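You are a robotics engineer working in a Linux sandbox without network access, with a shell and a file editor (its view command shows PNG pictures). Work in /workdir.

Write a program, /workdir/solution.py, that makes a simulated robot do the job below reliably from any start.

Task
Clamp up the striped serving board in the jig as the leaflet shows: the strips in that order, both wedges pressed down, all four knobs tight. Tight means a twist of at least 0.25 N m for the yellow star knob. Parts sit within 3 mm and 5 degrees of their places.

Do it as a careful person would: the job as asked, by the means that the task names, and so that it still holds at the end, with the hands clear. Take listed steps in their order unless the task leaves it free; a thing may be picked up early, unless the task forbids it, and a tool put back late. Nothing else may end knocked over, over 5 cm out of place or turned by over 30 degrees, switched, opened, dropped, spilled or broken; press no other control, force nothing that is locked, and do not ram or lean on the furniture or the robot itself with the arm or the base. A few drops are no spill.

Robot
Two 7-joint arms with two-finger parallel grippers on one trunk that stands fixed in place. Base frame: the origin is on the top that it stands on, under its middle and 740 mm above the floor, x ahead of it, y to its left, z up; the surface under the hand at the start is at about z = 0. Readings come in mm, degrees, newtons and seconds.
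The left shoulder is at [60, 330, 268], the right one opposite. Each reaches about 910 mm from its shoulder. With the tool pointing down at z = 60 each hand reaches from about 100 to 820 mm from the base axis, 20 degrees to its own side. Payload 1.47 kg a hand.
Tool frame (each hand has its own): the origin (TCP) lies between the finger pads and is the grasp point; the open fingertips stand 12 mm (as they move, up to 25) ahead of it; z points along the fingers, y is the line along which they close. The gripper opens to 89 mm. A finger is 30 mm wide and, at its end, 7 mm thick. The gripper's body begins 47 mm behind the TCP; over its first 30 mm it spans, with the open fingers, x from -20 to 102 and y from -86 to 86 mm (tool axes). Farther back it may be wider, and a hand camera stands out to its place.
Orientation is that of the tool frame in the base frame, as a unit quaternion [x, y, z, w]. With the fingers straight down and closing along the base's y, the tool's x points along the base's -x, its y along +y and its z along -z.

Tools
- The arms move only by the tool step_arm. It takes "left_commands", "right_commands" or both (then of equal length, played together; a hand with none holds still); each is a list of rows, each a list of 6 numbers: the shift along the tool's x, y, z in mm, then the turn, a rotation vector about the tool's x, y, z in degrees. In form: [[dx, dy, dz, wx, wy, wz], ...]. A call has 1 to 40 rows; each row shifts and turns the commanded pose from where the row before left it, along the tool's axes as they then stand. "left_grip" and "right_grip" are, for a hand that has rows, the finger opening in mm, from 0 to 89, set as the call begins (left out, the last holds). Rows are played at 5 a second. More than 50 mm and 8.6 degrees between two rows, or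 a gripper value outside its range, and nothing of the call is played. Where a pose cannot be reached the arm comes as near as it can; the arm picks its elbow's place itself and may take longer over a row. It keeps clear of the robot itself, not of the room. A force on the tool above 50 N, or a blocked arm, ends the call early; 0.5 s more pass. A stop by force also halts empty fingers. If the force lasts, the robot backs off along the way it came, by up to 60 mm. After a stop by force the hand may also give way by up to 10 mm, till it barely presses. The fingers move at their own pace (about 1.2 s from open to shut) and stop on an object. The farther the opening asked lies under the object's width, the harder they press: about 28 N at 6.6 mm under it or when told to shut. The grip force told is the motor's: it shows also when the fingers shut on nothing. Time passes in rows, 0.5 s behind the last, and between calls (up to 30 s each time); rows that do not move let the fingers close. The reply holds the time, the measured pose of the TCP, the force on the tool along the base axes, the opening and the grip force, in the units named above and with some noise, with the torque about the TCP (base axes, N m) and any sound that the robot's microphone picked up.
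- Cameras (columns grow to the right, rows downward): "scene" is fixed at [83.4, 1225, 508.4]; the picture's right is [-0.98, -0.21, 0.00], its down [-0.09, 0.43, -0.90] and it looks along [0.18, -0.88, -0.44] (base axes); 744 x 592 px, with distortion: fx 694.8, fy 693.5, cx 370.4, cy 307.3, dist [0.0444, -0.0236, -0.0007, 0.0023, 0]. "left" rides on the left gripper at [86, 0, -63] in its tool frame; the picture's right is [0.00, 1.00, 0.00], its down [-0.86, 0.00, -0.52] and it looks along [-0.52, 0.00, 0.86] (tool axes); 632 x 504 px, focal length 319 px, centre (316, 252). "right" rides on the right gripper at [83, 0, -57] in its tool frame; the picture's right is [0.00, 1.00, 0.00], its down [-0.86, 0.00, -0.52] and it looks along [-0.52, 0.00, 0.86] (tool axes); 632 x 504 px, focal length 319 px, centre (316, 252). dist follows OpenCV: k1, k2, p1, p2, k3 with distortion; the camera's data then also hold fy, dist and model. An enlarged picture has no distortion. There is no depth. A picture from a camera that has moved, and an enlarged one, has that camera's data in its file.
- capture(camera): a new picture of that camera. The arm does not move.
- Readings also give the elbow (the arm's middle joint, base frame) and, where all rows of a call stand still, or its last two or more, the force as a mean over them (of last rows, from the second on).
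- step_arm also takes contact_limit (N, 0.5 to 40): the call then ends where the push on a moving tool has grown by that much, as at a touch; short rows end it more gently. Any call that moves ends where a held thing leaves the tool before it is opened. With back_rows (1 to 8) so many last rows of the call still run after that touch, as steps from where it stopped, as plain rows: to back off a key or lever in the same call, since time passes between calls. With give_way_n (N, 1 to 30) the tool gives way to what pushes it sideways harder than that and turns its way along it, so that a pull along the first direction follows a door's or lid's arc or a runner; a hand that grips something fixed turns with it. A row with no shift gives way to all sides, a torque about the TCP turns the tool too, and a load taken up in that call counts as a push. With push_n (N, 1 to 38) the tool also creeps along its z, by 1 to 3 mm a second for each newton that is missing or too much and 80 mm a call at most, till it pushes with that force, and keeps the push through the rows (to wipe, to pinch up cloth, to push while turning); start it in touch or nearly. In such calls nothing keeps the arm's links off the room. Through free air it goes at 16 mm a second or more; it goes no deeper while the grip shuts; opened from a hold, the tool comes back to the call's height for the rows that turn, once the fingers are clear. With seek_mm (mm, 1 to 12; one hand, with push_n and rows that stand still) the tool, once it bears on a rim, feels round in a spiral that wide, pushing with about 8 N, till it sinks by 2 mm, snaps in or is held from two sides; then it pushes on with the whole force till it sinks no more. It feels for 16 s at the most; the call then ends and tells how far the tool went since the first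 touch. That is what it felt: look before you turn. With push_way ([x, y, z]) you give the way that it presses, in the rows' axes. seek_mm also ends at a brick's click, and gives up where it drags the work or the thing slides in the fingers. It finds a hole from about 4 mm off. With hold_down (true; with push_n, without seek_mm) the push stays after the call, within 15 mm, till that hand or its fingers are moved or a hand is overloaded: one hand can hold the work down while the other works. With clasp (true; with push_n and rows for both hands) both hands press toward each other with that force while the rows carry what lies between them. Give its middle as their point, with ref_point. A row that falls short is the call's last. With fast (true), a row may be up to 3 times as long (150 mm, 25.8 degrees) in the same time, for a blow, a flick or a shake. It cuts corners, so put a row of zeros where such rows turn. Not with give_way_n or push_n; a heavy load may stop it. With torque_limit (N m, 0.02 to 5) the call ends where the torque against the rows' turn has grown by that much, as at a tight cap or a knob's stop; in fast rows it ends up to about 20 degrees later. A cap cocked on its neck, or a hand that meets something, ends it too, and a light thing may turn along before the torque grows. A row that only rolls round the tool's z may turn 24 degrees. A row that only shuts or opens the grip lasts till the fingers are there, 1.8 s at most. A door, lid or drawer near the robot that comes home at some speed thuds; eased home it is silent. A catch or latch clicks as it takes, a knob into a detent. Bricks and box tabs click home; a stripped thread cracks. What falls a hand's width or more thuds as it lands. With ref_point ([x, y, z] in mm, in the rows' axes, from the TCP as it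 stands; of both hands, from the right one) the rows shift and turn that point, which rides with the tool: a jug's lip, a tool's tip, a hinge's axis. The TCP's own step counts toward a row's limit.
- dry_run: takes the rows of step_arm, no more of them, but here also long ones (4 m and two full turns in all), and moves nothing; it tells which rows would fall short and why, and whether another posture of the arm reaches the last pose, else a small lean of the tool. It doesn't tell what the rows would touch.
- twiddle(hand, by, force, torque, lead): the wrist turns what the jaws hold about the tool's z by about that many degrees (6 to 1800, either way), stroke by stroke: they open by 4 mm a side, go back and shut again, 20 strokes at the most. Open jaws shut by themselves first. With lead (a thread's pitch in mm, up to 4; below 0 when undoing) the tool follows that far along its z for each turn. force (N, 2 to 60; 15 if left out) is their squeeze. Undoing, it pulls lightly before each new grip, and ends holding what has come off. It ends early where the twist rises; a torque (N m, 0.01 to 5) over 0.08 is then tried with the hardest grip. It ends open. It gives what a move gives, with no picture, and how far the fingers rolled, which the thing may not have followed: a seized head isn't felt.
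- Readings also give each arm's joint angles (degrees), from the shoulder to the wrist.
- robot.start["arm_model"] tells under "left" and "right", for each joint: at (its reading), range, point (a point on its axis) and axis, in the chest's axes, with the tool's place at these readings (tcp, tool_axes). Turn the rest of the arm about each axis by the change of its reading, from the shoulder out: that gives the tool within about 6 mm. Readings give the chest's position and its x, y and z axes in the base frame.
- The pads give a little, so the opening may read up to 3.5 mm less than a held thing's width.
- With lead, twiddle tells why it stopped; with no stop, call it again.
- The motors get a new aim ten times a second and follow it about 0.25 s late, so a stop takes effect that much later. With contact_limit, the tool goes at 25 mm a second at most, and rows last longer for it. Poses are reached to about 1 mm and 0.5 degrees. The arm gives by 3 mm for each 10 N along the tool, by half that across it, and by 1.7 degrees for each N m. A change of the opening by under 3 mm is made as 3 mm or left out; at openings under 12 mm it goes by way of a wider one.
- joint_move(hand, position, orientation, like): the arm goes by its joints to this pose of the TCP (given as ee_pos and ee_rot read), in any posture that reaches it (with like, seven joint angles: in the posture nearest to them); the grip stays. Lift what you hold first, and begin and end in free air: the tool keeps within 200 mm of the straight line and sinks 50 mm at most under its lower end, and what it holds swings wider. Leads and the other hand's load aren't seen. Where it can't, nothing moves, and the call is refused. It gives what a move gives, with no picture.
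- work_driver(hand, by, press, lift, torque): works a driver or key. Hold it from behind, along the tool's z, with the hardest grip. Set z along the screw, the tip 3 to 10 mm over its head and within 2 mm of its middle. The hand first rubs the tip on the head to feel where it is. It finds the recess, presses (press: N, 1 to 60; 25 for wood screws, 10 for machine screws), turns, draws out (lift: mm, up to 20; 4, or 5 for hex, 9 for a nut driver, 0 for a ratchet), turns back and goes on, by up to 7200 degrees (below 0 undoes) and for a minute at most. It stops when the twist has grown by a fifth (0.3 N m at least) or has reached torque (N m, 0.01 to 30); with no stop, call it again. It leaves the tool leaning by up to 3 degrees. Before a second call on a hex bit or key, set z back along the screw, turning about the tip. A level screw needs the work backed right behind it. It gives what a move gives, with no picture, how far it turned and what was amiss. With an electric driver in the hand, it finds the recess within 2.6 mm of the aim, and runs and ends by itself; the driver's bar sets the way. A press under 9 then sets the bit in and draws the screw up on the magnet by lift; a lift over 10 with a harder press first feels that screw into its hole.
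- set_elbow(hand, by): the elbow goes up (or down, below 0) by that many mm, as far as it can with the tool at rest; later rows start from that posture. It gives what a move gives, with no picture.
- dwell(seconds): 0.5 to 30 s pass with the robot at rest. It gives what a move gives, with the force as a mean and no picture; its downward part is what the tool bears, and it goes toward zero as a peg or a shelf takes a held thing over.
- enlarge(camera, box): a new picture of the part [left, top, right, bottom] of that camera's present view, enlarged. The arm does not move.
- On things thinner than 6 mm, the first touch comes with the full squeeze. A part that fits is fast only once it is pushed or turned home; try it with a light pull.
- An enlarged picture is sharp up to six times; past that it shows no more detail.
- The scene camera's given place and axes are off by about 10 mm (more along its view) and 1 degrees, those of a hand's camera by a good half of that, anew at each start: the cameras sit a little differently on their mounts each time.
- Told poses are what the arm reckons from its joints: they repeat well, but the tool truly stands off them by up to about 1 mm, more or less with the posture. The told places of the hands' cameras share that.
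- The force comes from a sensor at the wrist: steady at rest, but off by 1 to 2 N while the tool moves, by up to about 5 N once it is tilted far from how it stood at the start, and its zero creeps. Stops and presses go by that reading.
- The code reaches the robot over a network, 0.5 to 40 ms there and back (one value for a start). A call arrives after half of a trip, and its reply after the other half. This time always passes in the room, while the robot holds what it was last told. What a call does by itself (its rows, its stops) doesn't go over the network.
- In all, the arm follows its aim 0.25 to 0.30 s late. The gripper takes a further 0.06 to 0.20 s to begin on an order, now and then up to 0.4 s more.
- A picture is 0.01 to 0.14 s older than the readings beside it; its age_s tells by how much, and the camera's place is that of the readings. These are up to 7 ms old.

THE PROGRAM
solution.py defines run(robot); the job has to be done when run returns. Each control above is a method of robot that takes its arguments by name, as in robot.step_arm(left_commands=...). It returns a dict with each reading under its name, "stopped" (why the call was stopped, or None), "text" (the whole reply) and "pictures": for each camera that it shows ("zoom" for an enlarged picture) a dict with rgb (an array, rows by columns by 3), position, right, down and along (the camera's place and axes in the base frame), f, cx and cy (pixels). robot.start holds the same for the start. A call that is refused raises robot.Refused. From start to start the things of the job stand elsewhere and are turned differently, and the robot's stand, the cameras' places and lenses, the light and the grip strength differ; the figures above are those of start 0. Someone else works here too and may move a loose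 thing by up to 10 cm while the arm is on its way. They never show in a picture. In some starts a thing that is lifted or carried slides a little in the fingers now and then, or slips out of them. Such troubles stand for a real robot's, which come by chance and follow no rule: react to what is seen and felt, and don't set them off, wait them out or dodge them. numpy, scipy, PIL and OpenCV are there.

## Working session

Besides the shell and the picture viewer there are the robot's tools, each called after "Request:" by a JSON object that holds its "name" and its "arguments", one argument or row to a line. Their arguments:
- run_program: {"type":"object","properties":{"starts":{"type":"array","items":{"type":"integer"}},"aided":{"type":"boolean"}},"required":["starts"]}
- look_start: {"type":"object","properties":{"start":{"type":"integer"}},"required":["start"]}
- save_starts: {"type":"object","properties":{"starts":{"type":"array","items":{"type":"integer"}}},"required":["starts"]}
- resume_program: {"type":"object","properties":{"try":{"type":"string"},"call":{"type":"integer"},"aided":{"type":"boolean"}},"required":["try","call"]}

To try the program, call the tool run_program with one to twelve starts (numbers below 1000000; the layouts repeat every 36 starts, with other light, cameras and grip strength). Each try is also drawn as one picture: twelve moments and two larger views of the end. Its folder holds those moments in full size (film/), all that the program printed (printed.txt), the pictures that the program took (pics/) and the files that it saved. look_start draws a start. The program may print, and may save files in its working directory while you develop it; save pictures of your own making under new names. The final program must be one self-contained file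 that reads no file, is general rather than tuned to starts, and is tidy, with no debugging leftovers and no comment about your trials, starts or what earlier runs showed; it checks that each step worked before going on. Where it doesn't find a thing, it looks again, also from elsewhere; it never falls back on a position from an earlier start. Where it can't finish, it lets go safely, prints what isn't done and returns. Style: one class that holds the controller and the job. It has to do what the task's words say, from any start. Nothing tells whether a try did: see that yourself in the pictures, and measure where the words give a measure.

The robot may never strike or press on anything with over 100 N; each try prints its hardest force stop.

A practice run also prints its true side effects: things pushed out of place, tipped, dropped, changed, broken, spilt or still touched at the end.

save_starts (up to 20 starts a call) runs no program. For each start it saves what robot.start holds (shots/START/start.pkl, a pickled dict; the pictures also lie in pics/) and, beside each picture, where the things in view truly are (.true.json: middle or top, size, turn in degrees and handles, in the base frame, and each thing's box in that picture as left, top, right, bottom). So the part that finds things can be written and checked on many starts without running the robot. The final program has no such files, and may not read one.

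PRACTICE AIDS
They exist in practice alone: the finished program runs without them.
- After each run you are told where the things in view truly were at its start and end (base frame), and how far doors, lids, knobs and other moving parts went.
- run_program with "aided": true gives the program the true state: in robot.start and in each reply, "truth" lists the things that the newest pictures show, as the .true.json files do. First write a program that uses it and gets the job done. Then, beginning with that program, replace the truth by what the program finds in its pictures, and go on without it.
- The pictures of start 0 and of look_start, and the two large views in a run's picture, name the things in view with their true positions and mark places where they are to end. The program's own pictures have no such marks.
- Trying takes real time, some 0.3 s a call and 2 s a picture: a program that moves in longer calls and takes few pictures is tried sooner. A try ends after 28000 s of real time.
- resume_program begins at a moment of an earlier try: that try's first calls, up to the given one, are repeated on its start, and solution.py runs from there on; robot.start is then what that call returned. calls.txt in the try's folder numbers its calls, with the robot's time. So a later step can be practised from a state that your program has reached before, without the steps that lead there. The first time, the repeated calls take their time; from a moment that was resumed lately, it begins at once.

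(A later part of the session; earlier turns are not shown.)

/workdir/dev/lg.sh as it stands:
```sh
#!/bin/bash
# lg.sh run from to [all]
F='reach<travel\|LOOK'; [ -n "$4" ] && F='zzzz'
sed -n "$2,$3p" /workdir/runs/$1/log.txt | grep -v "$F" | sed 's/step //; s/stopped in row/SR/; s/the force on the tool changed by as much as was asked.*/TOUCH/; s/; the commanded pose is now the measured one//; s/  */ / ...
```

Request:
{"name": "run_program", "arguments": {
  "starts": [1,2,3,7,8,5]
}}

```text
start 1: the program ran to its end; ended at 1078 s after 679 calls; force stops 0; side effects: cu caul1 is still touched; picture: runs/019_start1/film.png
truly, at the start (base frame, mm): clamping jig middle [427.0, 17.0, 40.0], turned -176.0 degrees; cherry strip middle [375.0, 348.0, 13.0], turned -2.0 degrees; narrow maple strip middle [370.0, -163.0, 13.0], turned -7.0 degrees; walnut strip middle [456.0, 228.0, 13.0], turned 12.0 degrees; wide maple strip middle [335.0, 425.0, 13.0], turned -5.0 degrees; walnut strip middle [416.0, 493.0, 13.0], turned -3.0 degrees; narrow maple strip middle [433.0, 293.0, 13.0], turned -1.0 degrees; cherry strip middle [353.0, -442.0, 13.0], turned 173.0 degrees; pressure bar middle [326.0, -237.0, 22.0], turned 1.0 degrees; wedge middle [163.0, 46.0, 7.0], turned -48.0 degrees; oak clamping bar middle [359.0, -314.0, 9.0], turned -95.0 degrees; wedge middle [143.0, -201.0, 7.0], turned 47.0 degrees; oak clamping bar middle [365.0, -373.0, 9.0], turned -88.0 degrees; yellow star knob middle [217.0, 180.0, 11.0], turned 178.0 degrees; yellow star knob middle [232.0, 251.0, 11.0], turned -20.0 degrees; yellow star knob middle [209.0, 119.0, 11.0], turned 108.0 degrees
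truly, at the end (base frame, mm): clamping jig middle [427.0, 17.0, 40.0], turned -176.0 degrees; cherry strip middle [425.0, 52.0, 41.0], turned -176.0 degrees; narrow maple strip middle [433.0, -45.0, 41.0], turned -176.0 degrees; walnut strip middle [426.0, 17.0, 41.0], turned -176.0 degrees; wide maple strip middle [430.0, -6.0, 41.0], turned -176.0 degrees; walnut strip middle [432.0, -29.0, 41.0], turned -176.0 degrees; narrow maple strip middle [426.0, 33.0, 41.0], turned -176.0 degrees; cherry strip middle [434.0, -64.0, 41.0], turned -176.0 degrees; pressure bar middle [422.0, 74.0, 50.0], turned -176.0 degrees; wedge middle [373.0, 91.0, 58.0], turned -176.0 degrees; oak clamping bar middle [261.0, -531.0, 390.0], turned 45.0 degrees; wedge middle [472.0, 98.0, 58.0], turned -176.0 degrees; oak clamping bar middle [524.0, 23.0, 62.0], turned -176.0 degrees; yellow star knob middle [217.0, 180.0, 11.0], turned 178.0 degrees; yellow star knob middle [232.0, 251.0, 11.0], turned -20.0 degrees; yellow star knob middle [209.0, 119.0, 11.0], turned 108.0 degrees
Setting a wedge: the arm fell short.
Laying an oak bar: the oak bar doesn't go in.
Laying an oak bar: the oak bar doesn't go in.
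Laying an oak bar: no oak bar can be taken.
Laying an oak bar: no oak bar can be taken.
Laying an oak bar: no oak bar can be taken.
Laying an oak bar: no oak bar can be taken.
Not done: laying an oak bar; starting a knob; running a knob down; starting a knob; running a knob down; running a knob down; starting a knob; running a knob down; starting a knob; running a knob down; running a knob down; pressing a wedge again; pressing a wedge again; tightening a knob; tightening a knob; tightening a knob; tightening a knob

start 2: the program ran to its end; ended at 887 s after 530 calls; force stops 0; side effects: none; picture: runs/019_start2/film.png
truly, at the start (base frame, mm): clamping jig middle [387.0, 150.0, 40.0], turned -90.0 degrees; cherry strip middle [356.0, 461.0, 13.0], turned 0.0 degrees; narrow maple strip middle [451.0, -47.0, 13.0], turned -6.0 degrees; walnut strip middle [366.0, 346.0, 13.0], turned -1.0 degrees; wide maple strip middle [243.0, 527.0, 13.0], turned -7.0 degrees; walnut strip middle [479.0, 631.0, 13.0], turned -180.0 degrees; narrow maple strip middle [388.0, 399.0, 13.0], turned -3.0 degrees; cherry strip middle [370.0, -110.0, 13.0], turned 0.0 degrees; pressure bar middle [395.0, -158.0, 22.0], turned 175.0 degrees; wedge middle [263.0, -247.0, 7.0], turned 178.0 degrees; oak clamping bar middle [437.0, -228.0, 9.0], turned 84.0 degrees; wedge middle [196.0, -122.0, 7.0], turned 52.0 degrees; oak clamping bar middle [472.0, -342.0, 9.0], turned -71.0 degrees; yellow star knob middle [103.0, 100.0, 11.0], turned -171.0 degrees; yellow star knob middle [101.0, 194.0, 11.0], turned 160.0 degrees; yellow star knob middle [140.0, -114.0, 11.0], turned 170.0 degrees
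truly, at the end (base frame, mm): clamping jig middle [387.0, 150.0, 40.0], turned -90.0 degrees; cherry strip middle [352.0, 150.0, 41.0], turned 90.0 degrees; narrow maple strip middle [449.0, 150.0, 41.0], turned -90.0 degrees; walnut strip middle [387.0, 151.0, 41.0], turned 90.0 degrees; wide maple strip middle [410.0, 151.0, 41.0], turned -90.0 degrees; walnut strip middle [433.0, 150.0, 41.0], turned -90.0 degrees; narrow maple strip middle [371.0, 149.0, 41.0], turned 90.0 degrees; cherry strip middle [468.0, 151.0, 41.0], turned 90.0 degrees; pressure bar middle [330.0, 149.0, 50.0], turned -90.0 degrees; wedge middle [309.0, 100.0, 58.0], turned -90.0 degrees; oak clamping bar middle [561.0, 272.0, 9.0], turned -10.0 degrees; wedge middle [309.0, 200.0, 58.0], turned -90.0 degrees; oak clamping bar middle [388.0, 247.0, 62.0], turned -90.0 degrees; yellow star knob middle [103.0, 100.0, 11.0], turned -171.0 degrees; yellow star knob middle [101.0, 194.0, 11.0], turned 160.0 degrees; yellow star knob middle [140.0, -114.0, 11.0], turned 170.0 degrees
Setting a wedge: the wedge isn't where it was seen.
Laying an oak bar: the oak bar doesn't go in.
Laying an oak bar: no oak bar can be taken.
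Laying an oak bar: no oak bar can be taken.
Laying an oak bar: no oak bar can be taken.
Laying an oak bar: no oak bar can be taken.
Laying an oak bar: no oak bar can be taken.
Not done: laying an oak bar; starting a knob; running a knob down; starting a knob; running a knob down; running a knob down; starting a knob; running a knob down; starting a knob; running a knob down; running a knob down; pressing a wedge again; pressing a wedge again; tightening a knob; tightening a knob; tightening a knob; tightening a knob

start 3: the program ran to its end; ended at 398 s after 246 calls; force stops 0; side effects: none; picture: runs/019_start3/film.png
truly, at the start (base frame, mm): clamping jig middle [387.0, 150.0, 40.0], turned -90.0 degrees; cherry strip middle [345.0, 452.0, 13.0], turned 3.0 degrees; narrow maple strip middle [398.0, -32.0, 13.0], turned 5.0 degrees; walnut strip middle [342.0, 350.0, 13.0], turned 2.0 degrees; wide maple strip middle [446.0, 524.0, 13.0], turned 8.0 degrees; walnut strip middle [371.0, 600.0, 13.0], turned 177.0 degrees; narrow maple strip middle [273.0, 389.0, 13.0], turned 178.0 degrees; cherry strip middle [400.0, -91.0, 13.0], turned 5.0 degrees; pressure bar middle [356.0, -159.0, 22.0], turned -6.0 degrees; wedge middle [184.0, 214.0, 7.0], turned -54.0 degrees; oak clamping bar middle [432.0, -217.0, 9.0], turned -87.0 degrees; wedge middle [115.0, -160.0, 7.0], turned -139.0 degrees; oak clamping bar middle [316.0, -318.0, 9.0], turned -79.0 degrees; yellow star knob middle [160.0, 310.0, 11.0], turned 22.0 degrees; yellow star knob middle [56.0, 154.0, 11.0], turned 51.0 degrees; yellow star knob middle [157.0, 119.0, 11.0], turned -130.0 degrees
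truly, at the end (base frame, mm): clamping jig middle [387.0, 150.0, 40.0], turned -90.0 degrees; cherry strip middle [343.0, 450.0, 13.0], turned 2.0 degrees; narrow maple strip middle [449.0, 150.0, 41.0], turned 90.0 degrees; walnut strip middle [433.0, 149.0, 41.0], turned -90.0 degrees; wide maple strip middle [410.0, 149.0, 41.0], turned -90.0 degrees; walnut strip middle [406.0, 408.0, 9.0], turned 177.0 degrees; narrow maple strip middle [273.0, 387.0, 13.0], turned 177.0 degrees; cherry strip middle [468.0, 151.0, 41.0], turned 90.0 degrees; pressure bar middle [356.0, -159.0, 22.0], turned -6.0 degrees; wedge middle [184.0, 214.0, 7.0], turned -54.0 degrees; oak clamping bar middle [432.0, -217.0, 9.0], turned -87.0 degrees; wedge middle [115.0, -160.0, 7.0], turned -139.0 degrees; oak clamping bar middle [316.0, -318.0, 9.0], turned -79.0 degrees; yellow star knob middle [160.0, 310.0, 11.0], turned 22.0 degrees; yellow star knob middle [56.0, 154.0, 11.0], turned 51.0 degrees; yellow star knob middle [157.0, 119.0, 11.0], turned -130.0 degrees
Laying strip 3: the part slipped out of the fingers.
Laying strip 4: the wide maple strip doesn't go in.
Laying strip 5: no walnut strip can be taken.
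Laying strip 5: no walnut strip can be taken.
Laying strip 5: no walnut strip can be taken.
Laying strip 5: no walnut strip can be taken.
Laying strip 5: no walnut strip can be taken.
Not done: laying strip 5; laying strip 6; laying strip 7; laying the pressure bar; setting a wedge; setting a wedge; pressing a wedge; pressing a wedge; laying an oak bar; laying an oak bar; starting a knob; running a knob down; starting a knob; running a knob down; running a knob down; starting a knob; running a knob down; starting a knob; running a knob down; running a knob down; pressing a wedge again; pressing a wedge again; tightening a knob; tightening a knob; tightening a knob; tightening a knob

start 7: the program ran to its end; ended at 1815 s after 978 calls; force stops 0; side effects: none; picture: runs/019_start7/film.png
truly, at the start (base frame, mm): clamping jig middle [435.0, 141.0, 40.0], turned 178.0 degrees; cherry strip middle [365.0, 503.0, 13.0], turned -3.0 degrees; narrow maple strip middle [370.0, -10.0, 13.0], turned 0.0 degrees; walnut strip middle [400.0, 407.0, 13.0], turned -2.0 degrees; wide maple strip middle [344.0, 562.0, 13.0], turned -5.0 degrees; walnut strip middle [236.0, 670.0, 13.0], turned 22.0 degrees; narrow maple strip middle [388.0, 454.0, 13.0], turned -2.0 degrees; cherry strip middle [356.0, -58.0, 13.0], turned 3.0 degrees; pressure bar middle [402.0, -124.0, 22.0], turned 1.0 degrees; wedge middle [325.0, 349.0, 7.0], turned -114.0 degrees; oak clamping bar middle [326.0, -178.0, 9.0], turned -86.0 degrees; wedge middle [128.0, 229.0, 7.0], turned -152.0 degrees; oak clamping bar middle [364.0, -272.0, 9.0], turned 106.0 degrees; yellow star knob middle [187.0, 452.0, 11.0], turned -128.0 degrees; yellow star knob middle [224.0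, 295.0, 11.0], turned -50.0 degrees; yellow star knob middle [438.0, 343.0, 11.0], turned 20.0 degrees
truly, at the end (base frame, mm): clamping jig middle [427.0, 187.0, 40.0], turned 170.0 degrees; cherry strip middle [432.0, 221.0, 41.0], turned -10.0 degrees; narrow maple strip middle [429.0, 202.0, 41.0], turned 170.0 degrees; walnut strip middle [426.0, 187.0, 41.0], turned -10.0 degrees; wide maple strip middle [423.0, 164.0, 40.0], turned 170.0 degrees; walnut strip middle [418.0, 141.0, 40.0], turned -10.0 degrees; narrow maple strip middle [417.0, 125.0, 40.0], turned -10.0 degrees; cherry strip middle [413.0, 107.0, 40.0], turned -10.0 degrees; pressure bar middle [436.0, 243.0, 50.0], turned 170.0 degrees; wedge middle [490.0, 255.0, 59.0], turned 170.0 degrees; oak clamping bar middle [332.0, 205.0, 62.0], turned -11.0 degrees; wedge middle [392.0, 272.0, 59.0], turned 170.0 degrees; oak clamping bar middle [524.0, 170.0, 62.0], turned -10.0 degrees; yellow star knob middle [313.0, 97.0, 82.0], turned -29.0 degrees; yellow star knob middle [504.0, 63.0, 82.0], turned -11.0 degrees; yellow star knob middle [350.0, 310.0, 82.0], turned 113.0 degrees
Laying strip 1: the part slipped out of the fingers.
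Setting a wedge: the arm fell short.
Running a knob down: there is no way there.
Running a knob down: there is no way there.
Running a knob down: there is no way there.
Pressing a wedge again: the arm met something.

start 8: the program ran to its end; ended at 687 s after 413 calls; force stops 0; side effects: none; picture: runs/019_start8/film.png
truly, at the start (base frame, mm): clamping jig middle [438.0, 166.0, 40.0], turned -94.0 degrees; cherry strip middle [367.0, 646.0, 13.0], turned -170.0 degrees; narrow maple strip middle [370.0, -60.0, 13.0], turned 0.0 degrees; walnut strip middle [439.0, 456.0, 13.0], turned 176.0 degrees; wide maple strip middle [370.0, 526.0, 13.0], turned -2.0 degrees; walnut strip middle [365.0, 586.0, 13.0], turned -1.0 degrees; narrow maple strip middle [400.0, 379.0, 13.0], turned -5.0 degrees; cherry strip middle [436.0, -109.0, 13.0], turned 178.0 degrees; pressure bar middle [355.0, -159.0, 22.0], turned 4.0 degrees; wedge middle [233.0, 130.0, 7.0], turned 78.0 degrees; oak clamping bar middle [346.0, -213.0, 9.0], turned -89.0 degrees; wedge middle [228.0, -46.0, 7.0], turned -45.0 degrees; oak clamping bar middle [397.0, -358.0, 9.0], turned 36.0 degrees; yellow star knob middle [269.0, 449.0, 11.0], turned -146.0 degrees; yellow star knob middle [153.0, 207.0, 11.0], turned 120.0 degrees; yellow star knob middle [193.0, 278.0, 11.0], turned -26.0 degrees
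truly, at the end (base frame, mm): clamping jig middle [438.0, 166.0, 40.0], turned -94.0 degrees; cherry strip middle [519.0, 159.0, 41.0], turned 86.0 degrees; narrow maple strip middle [500.0, 162.0, 41.0], turned -94.0 degrees; walnut strip middle [438.0, 165.0, 41.0], turned -94.0 degrees; wide maple strip middle [461.0, 164.0, 41.0], turned 86.0 degrees; walnut strip middle [484.0, 161.0, 41.0], turned -94.0 degrees; narrow maple strip middle [422.0, 167.0, 41.0], turned 86.0 degrees; cherry strip middle [403.0, 167.0, 41.0], turned 86.0 degrees; pressure bar middle [381.0, 171.0, 50.0], turned -94.0 degrees; wedge middle [363.0, 221.0, 60.0], turned -94.0 degrees; oak clamping bar middle [346.0, -213.0, 9.0], turned -89.0 degrees; wedge middle [228.0, -46.0, 7.0], turned -45.0 degrees; oak clamping bar middle [397.0, -358.0, 9.0], turned 36.0 degrees; yellow star knob middle [269.0, 449.0, 11.0], turned -146.0 degrees; yellow star knob middle [153.0, 207.0, 11.0], turned 120.0 degrees; yellow star knob middle [193.0, 278.0, 11.0], turned -26.0 degrees
Laying the pressure bar: the pressure bar isn't in its place.
Setting a wedge: no wedge can be taken.
Setting a wedge: no wedge can be taken.
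Setting a wedge: no wedge can be taken.
Setting a wedge: no wedge can be taken.
Setting a wedge: no wedge can be taken.
Not done: setting a wedge; pressing a wedge; pressing a wedge; laying an oak bar; laying an oak bar; starting a knob; running a knob down; starting a knob; running a knob down; running a knob down; starting a knob; running a knob down; starting a knob; running a knob down; running a knob down; pressing a wedge again; pressing a wedge again; tightening a knob; tightening a knob; tightening a knob; tightening a knob

start 5: the program ran to its end; ended at 997 s after 567 calls; force stops 0; side effects: none; picture: runs/019_start5/film.png
truly, at the start (base frame, mm): clamping jig middle [433.0, 197.0, 40.0], turned 173.0 degrees; cherry strip middle [360.0, 474.0, 13.0], turned 2.0 degrees; narrow maple strip middle [380.0, 8.0, 13.0], turned -10.0 degrees; walnut strip middle [406.0, 380.0, 13.0], turned -7.0 degrees; wide maple strip middle [375.0, 565.0, 13.0], turned 0.0 degrees; walnut strip middle [305.0, 678.0, 13.0], turned -155.0 degrees; narrow maple strip middle [476.0, 432.0, 13.0], turned 1.0 degrees; cherry strip middle [385.0, -58.0, 13.0], turned 5.0 degrees; pressure bar middle [393.0, -118.0, 22.0], turned 4.0 degrees; wedge middle [216.0, -32.0, 7.0], turned -17.0 degrees; oak clamping bar middle [473.0, -181.0, 9.0], turned -87.0 degrees; oak clamping bar middle [458.0, -269.0, 9.0], turned -93.0 degrees; yellow star knob middle [163.0, 268.0, 11.0], turned 94.0 degrees; yellow star knob middle [179.0, 342.0, 11.0], turned -165.0 degrees; yellow star knob middle [189.0, 453.0, 11.0], turned -12.0 degrees; serving board leaflet middle [712.0, 196.0, 133.0], turned -89.0 degrees
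truly, at the end (base frame, mm): clamping jig middle [433.0, 197.0, 40.0], turned 173.0 degrees; cherry strip middle [437.0, 232.0, 41.0], turned -7.0 degrees; narrow maple strip middle [426.0, 135.0, 41.0], turned 173.0 degrees; walnut strip middle [434.0, 197.0, 41.0], turned -7.0 degrees; wide maple strip middle [430.0, 174.0, 41.0], turned -7.0 degrees; walnut strip middle [428.0, 151.0, 41.0], turned 173.0 degrees; narrow maple strip middle [434.0, 213.0, 41.0], turned -7.0 degrees; cherry strip middle [424.0, 117.0, 41.0], turned 173.0 degrees; pressure bar middle [441.0, 253.0, 50.0], turned 173.0 degrees; wedge middle [393.0, 280.0, 58.0], turned 173.0 degrees; oak clamping bar middle [529.0, 187.0, 62.0], turned 174.0 degrees; wedge middle [492.0, 269.0, 58.0], turned 173.0 degrees; oak clamping bar middle [337.0, 209.0, 62.0], turned -7.0 degrees; yellow star knob middle [163.0, 268.0, 11.0], turned 94.0 degrees; yellow star knob middle [179.0, 342.0, 11.0], turned -165.0 degrees; yellow star knob middle [189.0, 453.0, 11.0], turned -12.0 degrees
Setting a wedge: the arm fell short.
Setting a wedge: the arm fell short.
Starting a knob: there is no way there.
Starting a knob: the arm fell short.
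Looking from elsewhere: the arm fell short.
Looking from elsewhere: the arm fell short.
Looking from elsewhere: the arm fell short.
Starting a knob: the arm fell short.
Starting a knob: the arm fell short.
Looking from elsewhere: the arm fell short.
Looking from elsewhere: the arm fell short.
Looking from elsewhere: the arm fell short.
Looking from elsewhere: the arm fell short.
Starting a knob: there is nowhere to look from.
Starting a knob: the arm fell short.
Looking from elsewhere: the arm fell short.
Looking from elsewhere: the arm fell short.
Looking from elsewhere: the arm fell short.
Looking from elsewhere: the arm fell short.
Starting a knob: there is nowhere to look from.
Not done: starting a knob; running a knob down; starting a knob; running a knob down; running a knob down; starting a knob; running a knob down; starting a knob; running a knob down; running a knob down; pressing a wedge again; pressing a wedge again; tightening a knob; tightening a knob; tightening a knob; tightening a knob
Traceback (most recent call last):
  File "solution.py", line 1600, in run
    try: c.work()
         ~~~~~~^^
  File "solution.py", line 1512, in work
    self.travel(self.parking(self.hand))
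    ~~~~~~~~~~~^^^^^^^^^^^^^^^^^^^^^^^^^
  File "solution.py", line 870, in travel
    self.reach(ends[0].frame, exact=False)
    ~~~~~~~~~~^^^^^^^^^^^^^^^^^^^^^^^^^^^^
  File "solution.py", line 801, in reach
    raise RuntimeError("the arm fell short")
RuntimeError: the arm fell short
```

```bash
cd /workdir; for s in 1 2 3 5 7 8; do echo "-- $s: $(tail -1 runs/019_start$s/log.txt) refused $(grep -c REFUSED runs/019_start$s/log.txt) refind $(grep -c 'LOOK look_at refind' runs/019_start$s/log.txt)"; grep -n "##" runs/019_start$s/log.txt | cut -d: -f1 | head -8 | tr '\n' ' '; echo; done; n=$(grep -n "met something" runs/019_start7/log.txt | cut -d: -f1); W=330 dev/lg.sh 019_start7 $((n-9)) $((n+1)) all;  n=$(grep -n "fell short" runs/019_start7/log.txt | head -1| cut -d: -f1); W=420 dev/lg.sh 019_start7 $((n-7)) $n all; n=$(grep -n "no way" runs/019_start7/log.txt | head -1| cut -d: -f1); dev/lg.sh 019_start7 $((n-4)) $((n+3)) all
```

```text
-- 1: END 1134.8283324241638 refused 1 refind 3
525 666 790 818 847 876 904 906 
-- 2: END 898.9064264297485 refused 0 refind 1
515 636 708 712 716 720 724 728 
-- 3: END 407.51148319244385 refused 0 refind 0
163 264 322 326 330 334 338 342 
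-- 5: END 994.0777926445007 refused 3 refind 0
514 525 717 728 732 734 736 744 
-- 7: END 2217.1918516159058 refused 2 refind 8
73 549 1093 1128 1158 1197 
-- 8: END 689.0487389564514 refused 0 refind 0
418 559 563 567 571 575 579 
895 1598/1910 l feel<round_knob<run_down 16 {'contact': 6} p [354.7,265.0,106.1] F [0.5,-1.0,0.0] T-0.01 o 88.8 q [ 14 -21 -2 160 0 40 -137] 
 feel -0.2
896 1600/1914 l grip<run_down 1 {'left_grip': 26.0} p [353.9,264.8,105.8] F [0.1,-4.0,0.0] T-0.04 o 37.2 q [ 14 -21 -2 160 -1 40 -136] 
897 1602/1921 l roll<run_down 12 {'push_n': 3,'torque': 0.15} p [353.8,265.3,105.7] F [-0.6,1.9,1.8] T-0.06 o 37.2 q [ 92 -84 -72 153 -72 93 -170] SR 5 (left hand): the torque grew by the amount asked 
898 1604/1923 l grip<run_down 1 {'left_grip': 46.0} p [353.6,264.0,105.8] F [0.4,-1.3,0.0] T-0.01 o 46.1 q [ 91 -80 -72 153 -70 89 -171] 
==== Pressing a wedge again (-50,) call 898
899 1605/1925 l grip<go_to_any<press_wedge 1 {'left_grip': 0.0} p [354.4,264.7,105.7] F [2.0,-0.4,0.4] T0.02 o 37.2 q [ 91 -80 -72 153 -70 89 -171] 
900 1606/1928 l reach<travel<go_to_any<press_wedge 3 p [353.5,264.3,165.3] F [1.6,-1.8,-17.0] T-0.05 o 37.7 q [ 92 -79 -61 149 -60 94 -172] 
901 1608/1933 l join swing<travel<go_to_any<press_wedge 0 p [370.3,289.7,219.8] F [0.8,-0.8,1.6] T0.00 o 0.0 q [ 83 -70 -55 143 -50 90 -141] stopped (left hand): the held thing left the tool heard: thud
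## Pressing a wedge again: the arm met something.
902 1609/1933 l recover 2 p [369.2,289.4,217.8] F [0.2,-1.3,0.3] T0.00 o 0.0 q [ 83 -70 -55 143 -50 90 -141] 
383 639/630 r grip<pick<fetch<set_wedge 1 {'right_grip': 41.0} p [294.8,-565.7,420.0] F [0.3,0.1,-0.1] T0.03 o 41.3 q [-43 -25 -1 109 0 95 0] 
384 641/632 r join swing<travel<pick<fetch 0 p [467.4,-339.8,422.9] F [0.0,0.0,-0.3] T0.02 o 41.3 q [ -4 -16 0 103 5 87 45] 
385 643/633 r join swing<travel<pick<fetch 0 p [423.2,-12.7,421.6] F [0.4,-0.2,0.2] T0.03 o 41.3 q [33 -7 2 97 10 78 90] 
386 REFUSED joint_move swing<travel<pick<fetch [132.1,220.8,415.9]
387 647/636 r reach<swing<travel<pick 13 p [149.7,214.4,416.4] F [1.1,-1.0,0.6] T0.05 o 41.3 q [ 50 1 24 90 14 71 134] right hand out of reach,approached as far as the arm can: row 12 (row 12: the arm would meet the other arm; short by 18.0 mm and 1.0 degrees)
388 648/636 r reach<swing<travel<pick 2 p [149.6,214.4,416.5] F [1.1,-1.0,0.5] T0.05 o 41.3 q [ 50 1 24 90 14 71 134] right hand out of reach,approached as far as the arm can: row 1 (row 1: the arm would meet the other arm; short by 19.0 mm and 1.0 degrees)
389 648/637 r reach<swing<travel<pick 2 p [149.6,214.4,416.5] F [1.2,-0.9,0.5] T0.06 o 41.3 q [ 50 1 24 90 14 71 134] right hand out of reach,approached as far as the arm can: row 1 (row 1: the arm would meet the other arm; short by 19.0 mm and 1.0 degrees)
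## Setting a wedge: the arm fell short.
 feel -1.5
814 1445/1775 l grip<run_down 1 {'left_grip': 26.0} p [344.2,252.0,106.9] F [-2.3,2.0,2.4] T0.00 o 36.5 q [ 17 -22 -2 160 -1 42 -129] 
815 1447/1784 l roll<run_down 12 {'push_n': 3,'torque': 0.15} p [345.2,254.3,106.6] F [-6.6,9.3,15.3] T0.04 o 35.5 q [ 95 -88 -71 153 -72 97 -176] left hand out of reach,approached as far as the arm can: row 5 (row 5: joint 7 at i
816 1449/1789 l grip<run_down 1 {'left_grip': 46.0} p [345.2,254.1,106.6] F [0.3,-1.2,0.0] T0.00 o 46.1 q [ 95 -88 -71 153 -73 97 -176] 
## Running a knob down: there is no way there.
817 1450/1790 l grip<recover 1 {'left_grip': 54.1} p [345.1,254.2,106.6] F [0.0,-1.0,0.3] T0.00 o 54.0 q [ 95 -88 -71 153 -73 97 -176] 
818 1451/1791 l recover 3 p [345.0,254.1,150.1] F [0.3,-0.9,0.4] T0.00 o 54.0 q [ 99 -90 -63 150 -67 104 -174] 
819 1453/1792 l grip<look_at<look_over<recover 1 {'left_grip': 89.0} p [345.0,253.9,150.2] F [0.3,-0.8,0.3] T-0.01 o 88.8 q [ 99 -90 -63 150 -67 104 -174] 
```

```bash
cd /workdir; for s in 1 5; do for n in $(grep -n "fell short" runs/019_start$s/log.txt | head -3| cut -d: -f1); do echo "--- $s $n"; W=400 dev/lg.sh 019_start$s $((n-5)) $n all; done; done
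```

```text
--- 1 525
 fit see_load wedge 0.35 0.97 [ 0.1 -0. -3.4 0.2 0. 0. ]
368 616/601 r reach<rise<pick<fetch 3 p [127.9,74.1,88.8] F [0.2,0.6,-0.4] T-0.05 o 24.1 q [ 92 16 2 122 -32 67 -35] 
369 618/602 r reach<travel<hover<fetch 2 p [127.5,74.6,118.4] F [0.4,0.6,-0.4] T-0.06 o 24.1 q [ 92 13 3 121 -31 71 -37] 
370 REFUSED joint_move swing<travel<hover<fetch [172.7,87.1,137.6]
371 618/604 r reach<swing<travel<hover 9 p [130.0,68.6,115.2] F [0.3,0.6,-0.4] T-0.05 o 24.1 q [ 89 12 2 122 -25 69 -41] right hand out of reach,approached as far as the arm can: row 2 (row 2: the arm would meet the other arm; short by 6.0 mm and 7.0 degrees)
## Setting a wedge: the arm fell short.
--- 5 514
 inspect wedg(209,75,15) knob(98,169,11) knob(163,266,11) knob(179,342,11) knob(189,452,11) oak (457,-270,9) oak (474,-181,9) wedg(216,-33,8)
 plan ('wedge',array([215.8,-32.9,7.5]),'left',4.3,False,array([ 0. ,19.2,30.2,100.8,-100.8,41.8]))
362 599/585 l grip<pick<fetch<set_wedge 1 {'left_grip': 34.5} p [215.5,-23.8,99.1] F [0.2,0.5,-0.2] T0.01 o 34.3 q [ 64 2 1 135 1 51 5] 
363 601/586 l join swing<travel<pick<fetch 0 p [207.5,-58.8,190.7] F [-0.4,1.3,-0.5] T-0.07 o 34.3 q [ 76 18 2 101 -16 94 -23] 
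364 602/587 l reach<travel<pick<fetch 4 p [208.0,-58.0,179.0] F [-0.2,1.7,-0.4] T-0.06 o 34.3 q [ 76 18 2 102 -17 92 -23] left hand out of reach,approached as far as the arm can: row 1 (row 1: the arm would meet the other arm; short by 23.0 mm and 0.0 degrees)
## Setting a wedge: the arm fell short.
--- 5 525
 plan ('wedge',array([215.8,-32.9,7.5]),'left',6.3,False,array([ 0. ,19.2,30.2,100.8,-100.8,41.8]))
370 610/594 l grip<pick<fetch<set_wedge 1 {'left_grip': 34.5} p [210.9,-16.6,270.8] F [0.1,-1.3,0.8] T0.00 o 34.7 q [ 63 -32 0 145 11 50 -33] 
371 612/595 l join swing<travel<pick<fetch 0 p [200.8,-40.5,228.9] F [0.0,0.4,-0.2] T0.00 o 34.7 q [ 68 -7 1 123 -2 72 -29] 
372 613/596 l join swing<travel<pick<fetch 0 p [208.1,-59.0,190.7] F [-0.2,1.6,-0.5] T-0.05 o 34.7 q [ 77 18 1 100 -16 94 -24] 
373 614/597 l reach<travel<pick<fetch 4 p [208.0,-58.5,178.9] F [-0.3,1.2,-0.7] T-0.06 o 34.7 q [ 77 19 1 102 -16 92 -23] left hand out of reach,approached as far as the arm can: row 1 (row 1: the arm would meet the other arm; short by 23.0 mm and 0.0 degrees)
## Setting a wedge: the arm fell short.
--- 5 728
516 889/881 r grip<pick<fetch<start_knob 1 {'right_grip': 52.5} p [387.8,-75.8,270.0] F [0.2,0.2,0.4] T0.00 o 52.6 q [ 37 1 -5 106 10 88 -150] 
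517 REFUSED joint_move swing<travel<pick<fetch [98.3,168.8,84.1]
518 894/885 r reach<swing<travel<pick 27 p [133.3,161.4,97.6] F [0.1,0.3,0.3] T0.02 o 52.6 q [ 67 16 14 119 -4 46 14] right hand out of reach,approached as far as the arm can: row 25 (row 25: the arm would meet the other arm; short by 13.0 mm and 3.0 degrees)
519 895/886 r reach<swing<travel<pick 3 p [133.7,161.5,97.9] F [0.3,0.2,0.3] T0.02 o 52.6 q [ 67 16 14 119 -4 46 14] right hand out of reach,approached as far as the arm can: row 1 (row 1: the arm would meet the other arm; short by 19.0 mm and 4.0 degrees)
520 896/886 r reach<swing<travel<pick 3 p [133.7,161.4,97.9] F [0.2,0.4,0.2] T0.02 o 52.6 q [ 67 16 14 119 -4 46 14] right hand out of reach,approached as far as the arm can: row 1 (row 1: the arm would meet the other arm; short by 19.0 mm and 4.0 degrees)
## Starting a knob: the arm fell short.
```

```bash
cd /workdir; ls; ls runs | tail -20; wc -l src/*.py
```

```text
dev
pics
runs
shots
solution.py
src
start0
011_start0
012_start0
013_start0
014_start1
014_start2
014_start3
014_start5
014_start7
014_start8
015_start0
016_start0
016_start1
017_start0
018_start0
019_start1
019_start2
019_start3
019_start5
019_start7
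019_start8
  110 src/a_geometry.py
   79 src/b_robot.py
  120 src/c_things.py
  175 src/d_views.py
  161 src/e_parts.py
   86 src/f_plans.py
  785 src/g_job.py
 1516 total
```

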